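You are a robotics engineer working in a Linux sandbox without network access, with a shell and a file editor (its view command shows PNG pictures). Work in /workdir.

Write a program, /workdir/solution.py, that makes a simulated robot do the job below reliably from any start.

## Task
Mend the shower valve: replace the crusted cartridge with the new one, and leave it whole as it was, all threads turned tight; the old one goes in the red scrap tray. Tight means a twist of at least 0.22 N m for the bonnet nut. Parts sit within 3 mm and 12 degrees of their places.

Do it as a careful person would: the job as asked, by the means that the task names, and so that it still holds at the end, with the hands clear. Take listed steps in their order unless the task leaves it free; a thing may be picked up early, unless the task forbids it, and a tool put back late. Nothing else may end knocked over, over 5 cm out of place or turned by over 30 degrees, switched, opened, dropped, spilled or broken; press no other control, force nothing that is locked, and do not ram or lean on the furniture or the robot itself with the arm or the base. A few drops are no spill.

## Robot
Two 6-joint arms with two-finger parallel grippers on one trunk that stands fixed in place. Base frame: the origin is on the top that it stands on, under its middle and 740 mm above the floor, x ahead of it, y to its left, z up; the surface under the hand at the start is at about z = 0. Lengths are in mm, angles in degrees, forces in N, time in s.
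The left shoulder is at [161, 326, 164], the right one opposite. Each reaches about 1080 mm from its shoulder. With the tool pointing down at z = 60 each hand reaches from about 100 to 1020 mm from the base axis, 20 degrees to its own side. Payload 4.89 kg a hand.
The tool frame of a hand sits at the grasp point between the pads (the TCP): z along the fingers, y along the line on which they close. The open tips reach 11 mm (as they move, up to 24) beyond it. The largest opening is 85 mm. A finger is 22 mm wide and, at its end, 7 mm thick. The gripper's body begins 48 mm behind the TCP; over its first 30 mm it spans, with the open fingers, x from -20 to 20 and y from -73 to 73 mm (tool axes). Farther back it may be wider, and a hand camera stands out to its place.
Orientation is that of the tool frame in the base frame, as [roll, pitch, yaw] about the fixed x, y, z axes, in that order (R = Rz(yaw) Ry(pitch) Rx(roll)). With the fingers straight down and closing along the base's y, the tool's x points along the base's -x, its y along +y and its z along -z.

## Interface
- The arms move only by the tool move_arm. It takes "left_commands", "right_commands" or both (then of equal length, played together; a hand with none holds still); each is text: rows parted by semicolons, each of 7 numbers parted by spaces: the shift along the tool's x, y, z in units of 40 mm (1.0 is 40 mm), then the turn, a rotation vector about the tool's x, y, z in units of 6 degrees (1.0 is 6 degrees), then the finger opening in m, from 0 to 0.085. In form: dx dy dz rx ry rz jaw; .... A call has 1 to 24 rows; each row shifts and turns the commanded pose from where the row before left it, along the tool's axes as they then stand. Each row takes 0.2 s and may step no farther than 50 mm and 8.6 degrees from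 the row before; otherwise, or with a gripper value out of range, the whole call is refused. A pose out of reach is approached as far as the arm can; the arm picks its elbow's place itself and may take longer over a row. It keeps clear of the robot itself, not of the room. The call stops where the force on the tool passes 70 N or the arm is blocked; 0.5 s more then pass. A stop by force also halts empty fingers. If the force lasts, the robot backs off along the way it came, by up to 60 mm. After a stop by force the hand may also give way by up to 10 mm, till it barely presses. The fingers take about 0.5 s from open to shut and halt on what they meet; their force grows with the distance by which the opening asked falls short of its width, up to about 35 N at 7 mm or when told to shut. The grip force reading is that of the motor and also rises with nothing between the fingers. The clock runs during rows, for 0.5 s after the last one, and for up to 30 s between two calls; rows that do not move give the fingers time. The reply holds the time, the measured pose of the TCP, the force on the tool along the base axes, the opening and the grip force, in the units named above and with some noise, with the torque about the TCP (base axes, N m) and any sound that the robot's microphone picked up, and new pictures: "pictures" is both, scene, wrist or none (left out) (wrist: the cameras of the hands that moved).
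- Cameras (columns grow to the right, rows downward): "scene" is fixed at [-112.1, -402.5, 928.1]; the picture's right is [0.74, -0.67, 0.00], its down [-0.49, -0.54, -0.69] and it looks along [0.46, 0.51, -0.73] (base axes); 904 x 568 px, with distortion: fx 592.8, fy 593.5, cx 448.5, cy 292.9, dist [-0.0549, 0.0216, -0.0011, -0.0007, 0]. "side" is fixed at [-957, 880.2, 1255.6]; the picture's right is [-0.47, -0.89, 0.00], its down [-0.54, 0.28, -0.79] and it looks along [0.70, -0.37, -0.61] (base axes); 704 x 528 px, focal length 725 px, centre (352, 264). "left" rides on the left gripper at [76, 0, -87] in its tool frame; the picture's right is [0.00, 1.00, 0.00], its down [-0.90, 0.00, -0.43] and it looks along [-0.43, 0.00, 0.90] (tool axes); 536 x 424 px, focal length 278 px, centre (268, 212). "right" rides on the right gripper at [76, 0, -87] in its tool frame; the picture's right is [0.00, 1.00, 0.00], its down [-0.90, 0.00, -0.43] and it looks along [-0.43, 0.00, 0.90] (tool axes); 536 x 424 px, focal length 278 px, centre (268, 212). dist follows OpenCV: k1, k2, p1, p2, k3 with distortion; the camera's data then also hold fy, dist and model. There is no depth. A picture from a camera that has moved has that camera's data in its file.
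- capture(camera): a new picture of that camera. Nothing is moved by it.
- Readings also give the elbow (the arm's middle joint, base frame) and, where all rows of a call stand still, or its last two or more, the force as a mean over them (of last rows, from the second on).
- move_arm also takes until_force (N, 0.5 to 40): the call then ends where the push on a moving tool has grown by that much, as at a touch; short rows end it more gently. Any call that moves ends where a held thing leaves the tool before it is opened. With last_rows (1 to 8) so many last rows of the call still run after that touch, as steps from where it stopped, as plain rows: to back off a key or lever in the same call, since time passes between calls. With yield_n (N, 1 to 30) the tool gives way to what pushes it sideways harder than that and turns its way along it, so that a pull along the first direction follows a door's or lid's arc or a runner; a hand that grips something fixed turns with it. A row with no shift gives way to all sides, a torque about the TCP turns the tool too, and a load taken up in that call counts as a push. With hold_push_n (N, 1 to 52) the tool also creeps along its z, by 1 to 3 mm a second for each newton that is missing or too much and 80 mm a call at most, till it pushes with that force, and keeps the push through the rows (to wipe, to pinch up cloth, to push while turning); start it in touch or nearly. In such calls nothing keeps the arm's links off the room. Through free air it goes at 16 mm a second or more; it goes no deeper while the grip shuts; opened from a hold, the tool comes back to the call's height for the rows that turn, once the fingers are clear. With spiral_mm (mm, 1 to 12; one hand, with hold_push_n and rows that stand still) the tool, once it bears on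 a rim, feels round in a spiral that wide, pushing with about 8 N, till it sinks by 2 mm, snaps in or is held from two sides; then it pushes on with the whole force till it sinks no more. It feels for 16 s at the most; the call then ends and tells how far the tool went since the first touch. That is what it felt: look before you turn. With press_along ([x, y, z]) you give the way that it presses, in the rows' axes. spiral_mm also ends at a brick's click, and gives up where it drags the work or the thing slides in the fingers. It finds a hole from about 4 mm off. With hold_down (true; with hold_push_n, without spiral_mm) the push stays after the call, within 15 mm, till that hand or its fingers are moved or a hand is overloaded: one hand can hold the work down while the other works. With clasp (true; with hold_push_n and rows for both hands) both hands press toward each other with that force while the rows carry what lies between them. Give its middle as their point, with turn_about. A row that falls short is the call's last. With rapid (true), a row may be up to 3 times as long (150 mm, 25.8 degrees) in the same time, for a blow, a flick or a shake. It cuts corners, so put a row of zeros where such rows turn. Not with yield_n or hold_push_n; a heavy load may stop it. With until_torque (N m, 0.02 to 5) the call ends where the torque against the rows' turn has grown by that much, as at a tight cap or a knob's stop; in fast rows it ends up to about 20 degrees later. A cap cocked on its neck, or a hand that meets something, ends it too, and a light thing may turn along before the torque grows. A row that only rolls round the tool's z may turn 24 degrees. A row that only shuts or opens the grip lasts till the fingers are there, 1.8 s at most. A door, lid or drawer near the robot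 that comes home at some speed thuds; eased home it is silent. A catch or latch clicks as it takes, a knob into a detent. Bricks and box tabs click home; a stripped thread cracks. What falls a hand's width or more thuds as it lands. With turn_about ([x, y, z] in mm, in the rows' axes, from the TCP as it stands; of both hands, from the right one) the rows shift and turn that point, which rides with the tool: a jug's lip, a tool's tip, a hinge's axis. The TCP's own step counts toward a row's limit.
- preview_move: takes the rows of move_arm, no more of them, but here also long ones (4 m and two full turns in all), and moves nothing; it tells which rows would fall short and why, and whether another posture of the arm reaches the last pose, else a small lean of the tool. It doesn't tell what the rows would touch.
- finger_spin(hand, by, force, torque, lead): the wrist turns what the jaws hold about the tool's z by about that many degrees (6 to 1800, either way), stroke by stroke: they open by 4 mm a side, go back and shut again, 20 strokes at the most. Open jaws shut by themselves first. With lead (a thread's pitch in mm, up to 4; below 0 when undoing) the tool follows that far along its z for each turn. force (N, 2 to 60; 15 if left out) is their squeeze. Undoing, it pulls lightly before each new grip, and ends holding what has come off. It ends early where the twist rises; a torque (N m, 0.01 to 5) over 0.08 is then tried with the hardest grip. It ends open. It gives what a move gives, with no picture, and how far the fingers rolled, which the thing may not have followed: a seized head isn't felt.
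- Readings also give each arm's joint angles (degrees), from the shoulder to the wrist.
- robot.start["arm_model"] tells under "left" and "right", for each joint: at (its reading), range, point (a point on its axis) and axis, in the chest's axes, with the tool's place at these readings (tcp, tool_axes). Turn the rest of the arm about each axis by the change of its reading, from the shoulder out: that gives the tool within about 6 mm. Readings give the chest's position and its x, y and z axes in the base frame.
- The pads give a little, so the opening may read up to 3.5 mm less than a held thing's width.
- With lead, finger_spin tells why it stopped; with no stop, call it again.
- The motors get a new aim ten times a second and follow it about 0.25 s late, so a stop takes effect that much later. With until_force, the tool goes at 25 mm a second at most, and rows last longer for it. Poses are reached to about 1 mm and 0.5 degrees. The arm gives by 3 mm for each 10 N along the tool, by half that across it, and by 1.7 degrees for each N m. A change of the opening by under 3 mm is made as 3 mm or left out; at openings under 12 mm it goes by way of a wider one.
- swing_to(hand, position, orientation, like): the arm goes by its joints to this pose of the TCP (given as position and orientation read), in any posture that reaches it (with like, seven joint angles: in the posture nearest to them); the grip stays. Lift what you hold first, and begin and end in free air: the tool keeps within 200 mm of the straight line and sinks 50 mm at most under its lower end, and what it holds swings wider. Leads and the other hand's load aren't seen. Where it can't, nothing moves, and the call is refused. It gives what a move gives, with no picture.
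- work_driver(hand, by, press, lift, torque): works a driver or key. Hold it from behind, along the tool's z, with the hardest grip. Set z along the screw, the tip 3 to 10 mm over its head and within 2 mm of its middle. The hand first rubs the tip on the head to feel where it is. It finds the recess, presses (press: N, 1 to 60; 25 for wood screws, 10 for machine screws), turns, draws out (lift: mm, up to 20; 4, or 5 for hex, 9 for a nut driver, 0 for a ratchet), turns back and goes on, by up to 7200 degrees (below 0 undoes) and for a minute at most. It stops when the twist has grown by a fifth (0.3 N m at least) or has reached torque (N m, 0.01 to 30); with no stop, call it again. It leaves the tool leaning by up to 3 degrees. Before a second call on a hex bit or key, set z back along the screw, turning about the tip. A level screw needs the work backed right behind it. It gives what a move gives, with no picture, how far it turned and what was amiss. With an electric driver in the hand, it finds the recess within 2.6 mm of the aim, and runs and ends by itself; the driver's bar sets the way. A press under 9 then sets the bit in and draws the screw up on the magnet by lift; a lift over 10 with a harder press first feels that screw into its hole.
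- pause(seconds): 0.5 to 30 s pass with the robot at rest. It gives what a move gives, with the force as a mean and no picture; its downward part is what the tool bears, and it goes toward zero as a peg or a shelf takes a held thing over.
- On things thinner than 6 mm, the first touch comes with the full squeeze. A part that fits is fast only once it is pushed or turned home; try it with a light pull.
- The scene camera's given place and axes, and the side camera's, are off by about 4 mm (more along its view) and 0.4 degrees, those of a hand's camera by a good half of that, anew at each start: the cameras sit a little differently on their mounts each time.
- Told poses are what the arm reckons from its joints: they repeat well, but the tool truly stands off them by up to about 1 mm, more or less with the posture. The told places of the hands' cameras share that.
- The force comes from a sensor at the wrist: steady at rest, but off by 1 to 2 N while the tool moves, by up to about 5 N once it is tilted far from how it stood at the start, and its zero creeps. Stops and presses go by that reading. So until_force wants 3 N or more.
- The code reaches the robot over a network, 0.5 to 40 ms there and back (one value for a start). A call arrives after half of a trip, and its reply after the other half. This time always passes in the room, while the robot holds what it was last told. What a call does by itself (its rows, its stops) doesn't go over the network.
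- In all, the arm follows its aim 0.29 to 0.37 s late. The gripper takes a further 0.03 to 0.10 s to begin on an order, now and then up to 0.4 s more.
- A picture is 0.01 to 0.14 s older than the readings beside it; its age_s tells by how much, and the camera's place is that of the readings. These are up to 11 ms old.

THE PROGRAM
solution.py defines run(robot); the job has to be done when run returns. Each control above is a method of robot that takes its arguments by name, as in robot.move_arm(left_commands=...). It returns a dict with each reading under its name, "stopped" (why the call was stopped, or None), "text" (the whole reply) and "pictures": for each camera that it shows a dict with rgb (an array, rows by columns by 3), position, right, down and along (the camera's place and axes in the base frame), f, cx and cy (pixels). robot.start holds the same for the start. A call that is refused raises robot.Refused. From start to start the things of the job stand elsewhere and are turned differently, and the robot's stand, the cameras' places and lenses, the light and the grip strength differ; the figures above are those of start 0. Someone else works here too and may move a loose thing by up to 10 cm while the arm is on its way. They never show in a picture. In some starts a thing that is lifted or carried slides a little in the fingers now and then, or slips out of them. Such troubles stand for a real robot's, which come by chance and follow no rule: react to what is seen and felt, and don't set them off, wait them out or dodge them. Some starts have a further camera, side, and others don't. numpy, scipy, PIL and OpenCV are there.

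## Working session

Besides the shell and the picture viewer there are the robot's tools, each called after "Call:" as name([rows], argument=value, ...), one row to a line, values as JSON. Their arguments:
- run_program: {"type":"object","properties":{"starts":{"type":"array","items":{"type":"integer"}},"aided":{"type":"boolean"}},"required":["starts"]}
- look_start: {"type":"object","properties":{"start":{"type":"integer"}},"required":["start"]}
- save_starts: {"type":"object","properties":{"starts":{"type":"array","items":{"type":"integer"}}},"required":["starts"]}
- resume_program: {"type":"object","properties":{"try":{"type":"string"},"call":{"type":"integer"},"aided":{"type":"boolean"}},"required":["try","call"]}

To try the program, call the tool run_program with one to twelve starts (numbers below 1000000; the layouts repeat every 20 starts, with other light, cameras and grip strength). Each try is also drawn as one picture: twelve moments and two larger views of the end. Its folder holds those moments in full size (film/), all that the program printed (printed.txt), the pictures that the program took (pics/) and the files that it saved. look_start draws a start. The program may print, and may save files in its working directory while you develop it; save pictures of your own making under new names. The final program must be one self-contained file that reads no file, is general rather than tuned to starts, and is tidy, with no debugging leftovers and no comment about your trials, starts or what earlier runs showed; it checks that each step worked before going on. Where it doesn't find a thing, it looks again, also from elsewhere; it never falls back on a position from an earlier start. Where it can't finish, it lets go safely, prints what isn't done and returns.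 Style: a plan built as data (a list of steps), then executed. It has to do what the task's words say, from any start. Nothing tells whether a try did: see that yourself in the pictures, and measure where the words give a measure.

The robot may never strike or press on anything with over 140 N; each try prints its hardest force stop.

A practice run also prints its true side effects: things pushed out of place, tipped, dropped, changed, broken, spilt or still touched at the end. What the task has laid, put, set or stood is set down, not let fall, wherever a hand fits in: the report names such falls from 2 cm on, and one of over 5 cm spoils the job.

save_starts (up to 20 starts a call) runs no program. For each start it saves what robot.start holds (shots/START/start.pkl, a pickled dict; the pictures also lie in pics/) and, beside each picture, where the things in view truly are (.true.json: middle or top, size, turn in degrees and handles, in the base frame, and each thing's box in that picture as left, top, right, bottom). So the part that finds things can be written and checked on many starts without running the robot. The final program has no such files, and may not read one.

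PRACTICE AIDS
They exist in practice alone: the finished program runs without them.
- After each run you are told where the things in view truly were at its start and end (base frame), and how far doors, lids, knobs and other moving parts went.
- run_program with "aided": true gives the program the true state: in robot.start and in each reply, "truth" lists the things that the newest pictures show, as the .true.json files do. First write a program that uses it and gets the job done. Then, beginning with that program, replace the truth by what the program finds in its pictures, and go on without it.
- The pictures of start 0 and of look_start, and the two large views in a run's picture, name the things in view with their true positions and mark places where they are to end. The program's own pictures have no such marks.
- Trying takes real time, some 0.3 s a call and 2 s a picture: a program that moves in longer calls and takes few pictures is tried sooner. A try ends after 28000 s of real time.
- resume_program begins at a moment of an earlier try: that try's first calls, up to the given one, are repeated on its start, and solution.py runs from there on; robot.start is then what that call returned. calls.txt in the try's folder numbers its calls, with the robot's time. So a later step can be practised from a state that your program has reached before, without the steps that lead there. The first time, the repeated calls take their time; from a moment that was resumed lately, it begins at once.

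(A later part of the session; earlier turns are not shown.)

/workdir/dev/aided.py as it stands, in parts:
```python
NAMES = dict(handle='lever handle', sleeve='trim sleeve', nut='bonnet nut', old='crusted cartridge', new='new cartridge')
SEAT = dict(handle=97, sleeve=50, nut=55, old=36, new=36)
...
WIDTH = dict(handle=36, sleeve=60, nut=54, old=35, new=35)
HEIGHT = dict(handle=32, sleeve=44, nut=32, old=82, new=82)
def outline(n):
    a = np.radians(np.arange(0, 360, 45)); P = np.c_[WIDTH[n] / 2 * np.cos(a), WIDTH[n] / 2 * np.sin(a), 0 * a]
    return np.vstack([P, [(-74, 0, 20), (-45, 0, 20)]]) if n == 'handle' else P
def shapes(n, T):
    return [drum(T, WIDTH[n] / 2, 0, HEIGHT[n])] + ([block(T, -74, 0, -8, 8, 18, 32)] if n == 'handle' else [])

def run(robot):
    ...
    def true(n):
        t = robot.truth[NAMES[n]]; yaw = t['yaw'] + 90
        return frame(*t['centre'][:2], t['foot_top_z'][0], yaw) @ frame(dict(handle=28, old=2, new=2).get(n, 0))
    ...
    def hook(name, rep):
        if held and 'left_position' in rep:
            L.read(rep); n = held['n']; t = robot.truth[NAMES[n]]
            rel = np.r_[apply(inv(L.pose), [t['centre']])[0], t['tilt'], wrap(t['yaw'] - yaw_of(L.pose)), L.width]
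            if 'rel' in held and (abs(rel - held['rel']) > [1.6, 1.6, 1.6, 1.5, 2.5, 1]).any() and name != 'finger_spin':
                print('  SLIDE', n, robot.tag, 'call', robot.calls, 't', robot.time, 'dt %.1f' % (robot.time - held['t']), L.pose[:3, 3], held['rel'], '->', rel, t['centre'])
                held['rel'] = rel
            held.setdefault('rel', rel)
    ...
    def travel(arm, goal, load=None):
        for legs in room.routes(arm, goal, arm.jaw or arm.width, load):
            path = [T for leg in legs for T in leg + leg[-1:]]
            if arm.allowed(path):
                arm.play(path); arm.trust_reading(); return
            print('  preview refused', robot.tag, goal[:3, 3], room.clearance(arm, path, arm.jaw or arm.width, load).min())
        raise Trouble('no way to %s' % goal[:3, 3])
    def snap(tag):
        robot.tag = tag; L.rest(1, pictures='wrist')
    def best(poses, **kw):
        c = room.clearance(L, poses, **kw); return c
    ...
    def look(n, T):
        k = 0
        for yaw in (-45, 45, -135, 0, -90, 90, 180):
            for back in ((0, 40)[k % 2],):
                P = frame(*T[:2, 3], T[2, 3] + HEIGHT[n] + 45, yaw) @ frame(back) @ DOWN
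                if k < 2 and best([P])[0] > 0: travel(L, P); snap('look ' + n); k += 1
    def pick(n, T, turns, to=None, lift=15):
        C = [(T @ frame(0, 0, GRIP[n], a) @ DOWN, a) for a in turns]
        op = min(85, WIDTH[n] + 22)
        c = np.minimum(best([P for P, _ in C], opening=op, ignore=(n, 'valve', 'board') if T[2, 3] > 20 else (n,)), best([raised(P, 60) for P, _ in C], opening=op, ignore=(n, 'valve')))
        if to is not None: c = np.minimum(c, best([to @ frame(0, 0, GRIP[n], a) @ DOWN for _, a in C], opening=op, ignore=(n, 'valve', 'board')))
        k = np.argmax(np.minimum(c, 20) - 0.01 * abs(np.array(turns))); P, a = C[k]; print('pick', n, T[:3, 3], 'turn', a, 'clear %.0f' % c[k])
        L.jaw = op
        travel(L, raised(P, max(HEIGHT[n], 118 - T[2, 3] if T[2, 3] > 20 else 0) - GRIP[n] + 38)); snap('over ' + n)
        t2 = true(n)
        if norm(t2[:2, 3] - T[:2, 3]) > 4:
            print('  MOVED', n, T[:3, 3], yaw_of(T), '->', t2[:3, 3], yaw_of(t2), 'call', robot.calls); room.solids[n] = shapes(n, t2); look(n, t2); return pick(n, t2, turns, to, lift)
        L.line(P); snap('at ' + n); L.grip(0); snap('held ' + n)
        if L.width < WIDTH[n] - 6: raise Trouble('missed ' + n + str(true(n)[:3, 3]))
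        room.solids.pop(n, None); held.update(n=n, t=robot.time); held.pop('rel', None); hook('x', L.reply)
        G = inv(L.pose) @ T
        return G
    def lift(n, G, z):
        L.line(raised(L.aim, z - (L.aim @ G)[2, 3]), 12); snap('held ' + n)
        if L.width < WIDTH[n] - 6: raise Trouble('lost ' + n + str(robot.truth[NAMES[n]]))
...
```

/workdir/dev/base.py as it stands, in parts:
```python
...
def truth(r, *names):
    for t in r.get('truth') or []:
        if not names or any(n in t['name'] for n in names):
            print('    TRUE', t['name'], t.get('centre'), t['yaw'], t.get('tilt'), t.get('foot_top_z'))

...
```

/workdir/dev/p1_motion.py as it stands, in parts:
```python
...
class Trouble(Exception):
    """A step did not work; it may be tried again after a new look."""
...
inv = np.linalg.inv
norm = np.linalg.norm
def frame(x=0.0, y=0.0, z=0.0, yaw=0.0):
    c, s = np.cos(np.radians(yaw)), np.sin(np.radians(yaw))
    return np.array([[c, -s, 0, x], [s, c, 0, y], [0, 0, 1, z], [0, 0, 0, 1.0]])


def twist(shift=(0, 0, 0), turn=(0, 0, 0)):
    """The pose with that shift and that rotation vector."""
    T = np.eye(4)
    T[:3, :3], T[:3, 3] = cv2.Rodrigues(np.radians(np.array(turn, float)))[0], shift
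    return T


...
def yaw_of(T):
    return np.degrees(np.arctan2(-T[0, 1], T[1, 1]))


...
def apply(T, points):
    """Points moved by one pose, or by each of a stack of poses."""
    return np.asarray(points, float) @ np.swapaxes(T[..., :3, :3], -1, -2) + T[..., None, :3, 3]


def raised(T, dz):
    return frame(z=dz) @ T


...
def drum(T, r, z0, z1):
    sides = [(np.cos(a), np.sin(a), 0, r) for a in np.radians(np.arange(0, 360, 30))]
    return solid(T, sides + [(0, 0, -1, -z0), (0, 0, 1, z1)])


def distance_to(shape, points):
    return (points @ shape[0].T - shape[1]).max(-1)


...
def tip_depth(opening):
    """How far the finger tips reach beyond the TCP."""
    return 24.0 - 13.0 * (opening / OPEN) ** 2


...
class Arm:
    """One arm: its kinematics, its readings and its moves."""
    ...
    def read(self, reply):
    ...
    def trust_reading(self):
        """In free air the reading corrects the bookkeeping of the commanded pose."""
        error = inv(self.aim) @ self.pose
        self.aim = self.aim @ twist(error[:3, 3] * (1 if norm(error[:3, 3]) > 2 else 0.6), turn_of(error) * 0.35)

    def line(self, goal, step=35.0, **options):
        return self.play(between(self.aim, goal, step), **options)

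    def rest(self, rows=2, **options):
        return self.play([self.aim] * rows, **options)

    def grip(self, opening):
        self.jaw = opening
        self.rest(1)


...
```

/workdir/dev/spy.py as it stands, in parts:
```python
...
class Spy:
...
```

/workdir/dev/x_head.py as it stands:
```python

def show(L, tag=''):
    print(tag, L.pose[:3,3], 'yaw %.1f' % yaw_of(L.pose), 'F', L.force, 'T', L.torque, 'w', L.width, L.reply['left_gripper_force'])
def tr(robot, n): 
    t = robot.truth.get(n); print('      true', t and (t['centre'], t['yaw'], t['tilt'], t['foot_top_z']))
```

Call:
resume_program(try="011_start9", call=59, aided=true)

```text
start 9: the program ran to its end; ended at 111 s after 52 calls; force stops 0; side effects: shower sleeve is still touched; picture: runs/017_start9/film.png
truly, at the start (base frame, mm): new cartridge middle [157.0, -318.0, 41.0], turned -45.0 degrees; lever handle middle [282.0, -110.0, 113.0], turned -90.0 degrees; trim sleeve middle [310.0, -110.0, 72.0], turned -90.0 degrees; red scrap tray top [201.0, 170.0, 4.0], turned -78.0 degrees; leaflet middle [554.0, -196.0, 133.0], turned -100.0 degrees
truly, at the end (base frame, mm): new cartridge middle [157.0, -318.0, 41.0], turned -45.0 degrees; lever handle middle [116.0, -124.0, 16.0], turned -90.0 degrees; bonnet nut middle [310.0, -110.0, 71.0], turned -90.0 degrees; trim sleeve middle [310.0, -110.0, 84.0], turned -90.0 degrees; crusted cartridge middle [308.0, -110.0, 77.0], turned -90.0 degrees; red scrap tray top [201.0, 170.0, 4.0], turned -78.0 degrees; leaflet middle [554.0, -196.0, 133.0], turned -100.0 degrees; scrap tray middle [201.0, 170.0, 15.0], turned -78.0 degrees
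309.7 -109.9   95. ] [ 0.3  0.6 -1.1] 59.7 [63.0, 107.0]
[ 309.8 -109.8   96.3] [ 0.3  0.2 -0.9] 59.7 [64.0, 108.0]
[ 309.9 -109.7   95.3] [ 0.3  0.1 -0.8] 59.7 [63.0, 107.0]
[ 309.8 -109.7   94.4] [ 0.1  0.  -0.4] 59.7 [62.0, 106.0]
[ 309.9 -109.9   93. ] [-0.1  0.1 -0.4] 59.7 [61.0, 105.0]
[ 309.9 -109.8   91.8] [ 0.3 -0.1 -0.6] 59.7 [60.0, 104.0]
[ 309.8 -109.9   90.5] [ 0.1  0.2 -0.4] 59.7 [58.0, 102.0]
[ 309.8 -109.8   89.3] [ 0.3  1.1 -0.1] 59.7 [57.0, 101.0]
[ 309.8 -109.7   88.1] [-0.1  0.4 -0.1] 59.7 [56.0, 100.0]
[ 309.7 -109.8   86.8] [0.1 0.4 0. ] 59.7 [55.0, 99.0]
[ 310.  -109.9   85.7] [0.4 0.2 0.1] 59.7 [54.0, 98.0]
[ 309.8 -109.8   84.6] [0.4 0.5 0.1] 59.7 [52.0, 96.0]
[ 309.7 -109.9   83.6] [0.5 0.  0.7] 59.7 [51.0, 95.0]
[ 309.7 -110.    83.6] [0.3 0.5 3.1] 59.7 [51.0, 95.0]
[ 309.8 -110.1   83.6] [0.  1.  5.8] 59.7 [51.0, 95.0]
[ 309.9 -110.2   83.5] [-1.   2.2 10.3] 59.7 [51.0, 95.0]
[ 309.9 -110.3   83.4] [-1.5  2.9 13.1] 59.7 [51.0, 95.0]
[ 310.  -110.3   83.4] [-2.   3.7 15.4] 59.7 [51.0, 95.0]
[ 310.  -110.4   83.4] [-2.4  4.4 17.7] 59.7 [51.0, 95.0]
[ 310.  -110.4   83.3] [-2.8  4.7 20.5] 59.7 [51.0, 95.0]
   [31 94s move_arm] heard: snap
[ 309.7 -109.8   82.4] [-4.6  7.2 20.9] 59.7 [50.0, 94.0]
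[ 309.7 -109.8   82.3] [-3.6  5.7 22.7] 59.7 [50.0, 94.0]
[ 309.8 -109.6   80.5] [-3.3  6.1 22.5] 59.7 [50.0, 94.0]
[ 309.9 -109.7   80. ] [-3.1  9.1 24.2] 59.7 [50.0, 94.0]
[ 309.9 -109.7   80. ] [-3.3  9.1 23. ] 59.7 [50.0, 94.0]
[ 309.9 -109.7   80. ] [-2.3  7.7 18. ] 59.7 [50.0, 94.0]
[ 309.9 -109.7   80. ] [-1.6  7.4 15.7] 59.7 [50.0, 94.0]
[ 309.9 -109.7   80. ] [-1.6  6.8 13.3] 59.7 [50.0, 94.0]
[ 309.9 -109.7   80. ] [-0.9  5.9 10.7] 59.7 [50.0, 94.0]
[ 309.9 -109.7   80. ] [-0.4  5.5  8.5] 59.7 [50.0, 94.0]
[ 309.9 -109.7   80. ] [0.3 4.  3.6] 59.7 [50.0, 94.0]
[ 309.9 -109.7   80. ] [0.9 3.5 1.2] 59.7 [50.0, 94.0]
[ 309.9 -109.7   80. ] [ 1.3  3.  -1.4] 59.7 [50.0, 94.0]
[ 309.9 -109.7   80. ] [ 1.6  2.1 -3.7] 59.7 [50.0, 94.0]
[ 309.9 -109.7   80. ] [ 2.3  1.7 -6.2] 59.7 [50.0, 94.0]
[ 309.9 -109.7   80. ] [  3.2   0.6 -11.1] 59.7 [50.0, 94.0]
[ 309.9 -109.7   80. ] [  3.3  -0.3 -13.7] 59.7 [50.0, 94.0]
[ 309.9 -109.7   80. ] [  4.2  -0.7 -16. ] 59.7 [50.0, 94.0]
[ 309.9 -109.7   80. ] [  4.3  -1.2 -18.3] 59.7 [50.0, 94.0]
   [50 109s move_arm] heard: pop
[ 310.1 -110.    89.8] [ 0.2  0.2 -0.5] 59.7 [60.0, 104.0]
[ 310.1 -110.1   90.5] [ 0.3  0.3 -0.8] 59.7 [61.0, 105.0]
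[ 310.  -110.2   92. ] [ 0.1  0.4 -1. ] 59.7 [62.0, 106.0]
```

```bash
cd /workdir && cat > dev/x1.py <<'EOF'
def run(robot):
    robot = Spy(robot); L = Arm(robot, 'left'); L.jaw = 0
    def sh():
        t = robot.truth.get('trim sleeve'); print(L.pose[:3,3], L.force, L.width, L.reply['left_gripper_force'], t and t['foot_top_z'])
    sh()
    for k in range(30):
        L.line(raised(L.aim, 1.2)); sh()
EOF
cat dev/p1_motion.py dev/spy.py dev/x_head.py dev/x1.py > solution.py
```

```text
(no output)
```

Call:
resume_program(try="011_start0", call=52, aided=true)

```text
start 0: the program ran to its end; ended at 95 s after 30 calls; force stops 0; side effects: shower sleeve is still touched; picture: runs/018_start0/film.png
truly, at the start (base frame, mm): new cartridge middle [189.0, -6.0, 41.0], turned -137.0 degrees; lever handle middle [182.0, 190.0, 113.0], turned -90.0 degrees; trim sleeve middle [210.0, 190.0, 72.0], turned -90.0 degrees; red scrap tray top [240.0, 428.0, 4.0], turned -74.0 degrees; green coil middle [410.0, 730.0, 14.0], turned -173.0 degrees; leaflet middle [508.0, 85.0, 133.0], turned -76.0 degrees; scrap tray middle [240.0, 428.0, 15.0], turned -74.0 degrees
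truly, at the end (base frame, mm): new cartridge middle [189.0, -6.0, 41.0], turned -137.0 degrees; lever handle middle [281.0, -1.0, 16.0], turned -150.0 degrees; bonnet nut middle [210.0, 190.0, 71.0], turned -90.0 degrees; trim sleeve middle [210.0, 191.0, 94.0], turned -90.0 degrees; crusted cartridge middle [208.0, 190.0, 77.0], turned -90.0 degrees; red scrap tray top [240.0, 428.0, 4.0], turned -74.0 degrees; scrap tray middle [240.0, 428.0, 15.0], turned -74.0 degrees; leaflet middle [508.0, 85.0, 133.0], turned -76.0 degrees
[210.7 190.   82.8] [-0.4  0.3  0.2] 59.5 34.4 [50.0, 94.0]
[210.7 190.   82.8] [-0.2  0.3  0.2] 59.5 34.2 [50.0, 94.0]
   [2 71s move_arm] heard: pop
[210.6 190.2  84.7] [-0.2  0.  -0.4] 59.5 35.5 [52.0, 96.0]
[210.5 189.8  85.5] [ 0.5  0.  -0.6] 59.5 34.6 [53.0, 97.0]
[210.5 190.1  87. ] [-0.2  0.2 -1.5] 59.5 35.0 [54.0, 99.0]
[210.7 190.   87.8] [ 0.1  0.5 -0.8] 59.5 34.9 [55.0, 99.0]
[210.6 189.9  89.2] [-0.3  0.1 -0.9] 59.5 34.3 [57.0, 101.0]
[210.2 190.1  90.1] [ 0.3  0.1 -1.1] 59.5 34.2 [57.0, 102.0]
[210.4 190.2  92. ] [-0.2  0.  -0.3] 59.5 35.0 [59.0, 104.0]
[210.5 189.8  93.1] [-0.2  0.2 -0.3] 59.5 35.0 [60.0, 104.0]
[210.4 189.9  93.8] [-0.1  0.  -0.2] 59.5 34.9 [61.0, 105.0]
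[210.4 190.   95.8] [-0.8 -0.2 -0.8] 59.5 34.9 [63.0, 107.0]
[210.3 190.2  96.5] [-0.6  0.2 -0.7] 59.5 34.8 [64.0, 108.0]
[210.8 190.9  97.3] [-0.6 -0.7 -1.4] 59.5 35.5 [65.0, 109.0]
[211.  190.8  98.9] [-1.   0.  -1.5] 59.5 34.6 [66.0, 110.0]
[210.9 190.6  99.7] [-0.9  0.1 -0.9] 59.5 34.1 [67.0, 111.0]
[211.2 190.9 101.3] [-0.5 -0.1 -1.2] 59.5 35.4 [69.0, 113.0]
[211.1 190.7 102.2] [-0.9  0.1 -0.5] 59.5 35.0 [69.0, 114.0]
[211.  190.6 103.6] [-0.5 -0.2 -1. ] 59.5 34.5 [71.0, 115.0]
[210.7 190.7 104.3] [-0.8  0.2 -1.3] 59.5 35.0 [72.0, 116.0]
[210.9 190.7 106.4] [-0.5 -0.7 -1.6] 59.5 34.3 [74.0, 118.0]
[210.7 190.8 107.1] [-0.3  0.  -1.3] 59.5 34.8 [74.0, 119.0]
[211.  190.7 108.1] [-0.2  0.5 -1.2] 59.5 34.2 [75.0, 120.0]
[210.8 190.8 109.8] [ 0.1 -0.4 -1. ] 59.5 0.2 [70.0, 115.0]
[210.8 190.6 110.8] [ 0.2  0.2 -0.7] 59.5 34.9 [65.0, 110.0]
[210.7 190.9 111.8] [-0.1 -0.3 -0.9] 59.5 34.5 [66.0, 111.0]
[210.7 190.7 113.5] [-0.6  0.3 -0.5] 59.5 34.7 [68.0, 113.0]
[210.9 190.7 114.6] [-0.3  0.  -0.9] 59.5 35.4 [68.0, 113.0]
[211.  190.8 115.4] [-0.1  0.1 -1.4] 59.5 35.0 [69.0, 114.0]
[210.6 190.5 117.1] [-0.2 -0.1 -1.3] 59.5 34.8 [71.0, 116.0]
[210.8 190.6 118.1] [-0.7  0.1 -1.1] 59.5 35.2 [72.0, 117.0]
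```

```bash
cd /workdir && head -16 runs/017_start9/printed.txt; grep -l -i "pop\|snap" runs/*/printed.txt
```

```text
[ 309.5 -109.8   82.3] [-0.2  0.2  0.6] 59.7 [50.0, 94.0]
[ 309.5 -109.8   82.3] [ 0.3 -0.5 -2.1] 59.7 [50.0, 94.0]
[ 309.5 -109.8   82.3] [ 0.6 -0.8 -5.6] 59.7 [50.0, 94.0]
   [3 72s move_arm] heard: pop
[ 309.9 -109.9   85.9] [ 0.1  0.2 -0.7] 59.7 [54.0, 98.0]
[ 309.8 -110.    86.7] [ 0.2  0.1 -0.7] 59.7 [55.0, 99.0]
[ 309.8 -110.    87.5] [-0.2  0.4 -0.8] 59.7 [55.0, 99.0]
[ 309.9 -109.9   89.7] [ 0.1  0.4 -0.9] 59.7 [57.0, 101.0]
[ 310.  -109.7   90.4] [ 0.1  0.4 -0.7] 59.7 [58.0, 102.0]
[ 309.8 -110.    91.4] [ 0.   0.5 -0.9] 59.7 [59.0, 103.0]
[ 309.8 -109.9   93.5] [ 0.4  0.1 -1. ] 59.7 [61.0, 105.0]
[ 309.9 -110.    94. ] [ 0.2  0.4 -1. ] 59.7 [62.0, 106.0]
[ 309.7 -109.9   95. ] [ 0.3  0.6 -1.1] 59.7 [63.0, 107.0]
[ 309.8 -109.8   96.3] [ 0.3  0.2 -0.9] 59.7 [64.0, 108.0]
[ 309.9 -109.7   95.3] [ 0.3  0.1 -0.8] 59.7 [63.0, 107.0]
[ 309.8 -109.7   94.4] [ 0.1  0.  -0.4] 59.7 [62.0, 106.0]
runs/011_start0/printed.txt
runs/011_start9/printed.txt
runs/017_start9/printed.txt
runs/018_start0/printed.txt
```

```bash
cd /workdir && python3 - <<'EOF'
s=open('dev/aided.py').read()
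i=s.index("    def lift(n, G, z):")
s=s[:i]+'''    def regauge(n, G):
        if L.width < WIDTH[n] - 6:
            L.rest(4); L.grip(85); held.clear(); snap('lost ' + n); raise Trouble('LOST ' + n + str(robot.truth[NAMES[n]]))
        t = robot.truth[NAMES[n]]; dz = t['centre'][2] - HEIGHT[n] / 2 - (L.pose @ G)[2, 3]
        return G @ frame(z=dz) if abs(dz) > 1.6 else G
    def lift(n, G, z):
        for k in range(3):
            L.line(raised(L.aim, z - (L.aim @ G)[2, 3]), 8); snap('held ' + n)
            G2 = regauge(n, G)
            if G2 is G: break
            G = G2
        return G
    def put(n, G, T, hover):
        travel(L, raised(T @ inv(G), hover), apply(G, outline(n))); snap('held ' + n)
        G = regauge(n, G)
        L.line(raised(T @ inv(G), hover)); L.trust_reading()
        for k in range(4):
            L.line(raised(T @ inv(G), -5), 5, until_force=5 if T[2, 3] < 20 else 10)
            G = regauge(n, G)
            err = (L.pose @ G)[2, 3] - T[2, 3]
            if err < 3: break
            print('  stuck', n, err, L.force); L.line(twist(L.force * [.2, .2, 0]) @ raised(L.aim, .5))
        print('put', n, T[:3, 3], 'err %.1f' % err, L.force)
    def release(n):
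        held.clear(); L.grip(min(85, WIDTH[n] + 22)); L.line(raised(L.aim, 70)); snap('after ' + n); t = robot.truth[NAMES[n]]; print('   now', t['centre'], t['yaw'], t['tilt'], t['foot_top_z'])
        room.solids[n] = shapes(n, true(n))
    def press(n, opening, top):
        L.grip(opening); z = top + tip_depth(opening)
        L.line(raised(L.aim, z + 6 - L.aim[2, 3])); L.line(raised(L.aim, -25), 5, until_force=32); print('  press', n, L.pose[2, 3] - z, L.force)
        L.line(raised(L.aim, 70)); snap('after ' + n); t = robot.truth[NAMES[n]]; print('   now', t['centre'], t['yaw'], t['tilt'], t['foot_top_z'])
    def spot(n, G):
        C = [frame(x, y, 0, yaw) for x in range(120, 520, 25) for y in range(-300, 600, 25) for yaw in (0, -60)]
        P = np.array([T[:3, 3] for T in C]); free = np.min([distance_to(s, P + [0, 0, 10]) for S in room.solids.values() for s in S], 0)
        C = [T for T, f in zip(C, free) if f > 75]
        c = best([T @ inv(G) for T in C], load=apply(G, outline(n)))
        return C[np.argmax([min(ci, 30) * 5 - norm(T[:2, 3] - V[:2, 3]) for ci, T in zip(c, C)])]
    def spin(**kw):
        L.read(robot.finger_spin(hand='left', **kw)); L.aim = L.pose.copy(); return L.reply['stopped'] and 'limit' not in L.reply['stopped']
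    try:
        for n in ('handle', 'sleeve', 'nut', 'old'):
            G = pick(n, raised(V, SEAT[n]), [0])
            if n == 'nut':
                held.clear()
                for k in range(5):
                    if spin(by=-1800, force=20, lead=-1.5): break
                L.jaw = 0; snap('held nut'); T = true(n); T = frame(*V[:2, 3], T[2, 3], yaw_of(L.pose)); G = inv(L.pose) @ T
                held.update(n=n, t=robot.time); hook('x', L.reply)
            G = lift(n, G, 133 if n != 'old' else 82)
            if n == 'old':
                room.solids['valve'].pop()
                C = [TR @ frame(x, y, 4) @ frame(yaw=yaw - yaw_of(TR)) for x in (-25, 0, 25) for y in (-40, 0, 40) for yaw in (0, 60, -60, -120)]
                c = np.minimum(best([T @ inv(G) for T in C], opening=57, ignore=('tray',)), best([raised(T, 80) @ inv(G) for T in C], opening=57))
                k = np.argmax([min(ci, 20) * 5 - norm(T[:2, 3] - TR[:2, 3]) for ci, T in zip(c, C)]); print('tray clear', c[k])
                put(n, G, C[k], 45)
            else: put(n, G, spot(n, G), 18)
            release(n)
        for n in ('new', 'nut', 'sleeve', 'handle'):
            look(n, true(n))
            T = true(n); S = raised(V, SEAT[n] + (5 if n == 'nut' else 0))
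            if n == 'nut': T = frame(*T[:3, 3])
            G = pick(n, T, [0, 180] if n == 'handle' else list(range(-180, 180, 15)), S)
            G = lift(n, G, 18)
            put(n, G, S, (82 if n == 'new' else 133) - S[2, 3])
            if n == 'new': room.solids['valve'].append(drum(V, 7, 0, 118))
            if n == 'nut':
                held.clear()
                for k in range(5):
                    if spin(by=1800, force=20, lead=1.5, torque=0.4): break
            release(n)
            if n != 'nut': press(n, dict(new=0, sleeve=32, handle=0)[n], dict(new=118, sleeve=94, handle=129)[n])
    except Trouble as e:
        print('TROUBLE', e, 'call', robot.calls)
        snap('trouble')
'''
s=s.replace("print('pick', n, T[:3, 3], 'turn', a, 'clear %.0f' % c[k])","print('pick', n, T[:3, 3], 'turn', a, 'clear %.0f' % c[k], 'call', robot.calls)")
open('dev/aided.py','w').write(s)
EOF
cat dev/p1_motion.py dev/spy.py dev/aided.py > solution.py
```

```text
(no output)
```

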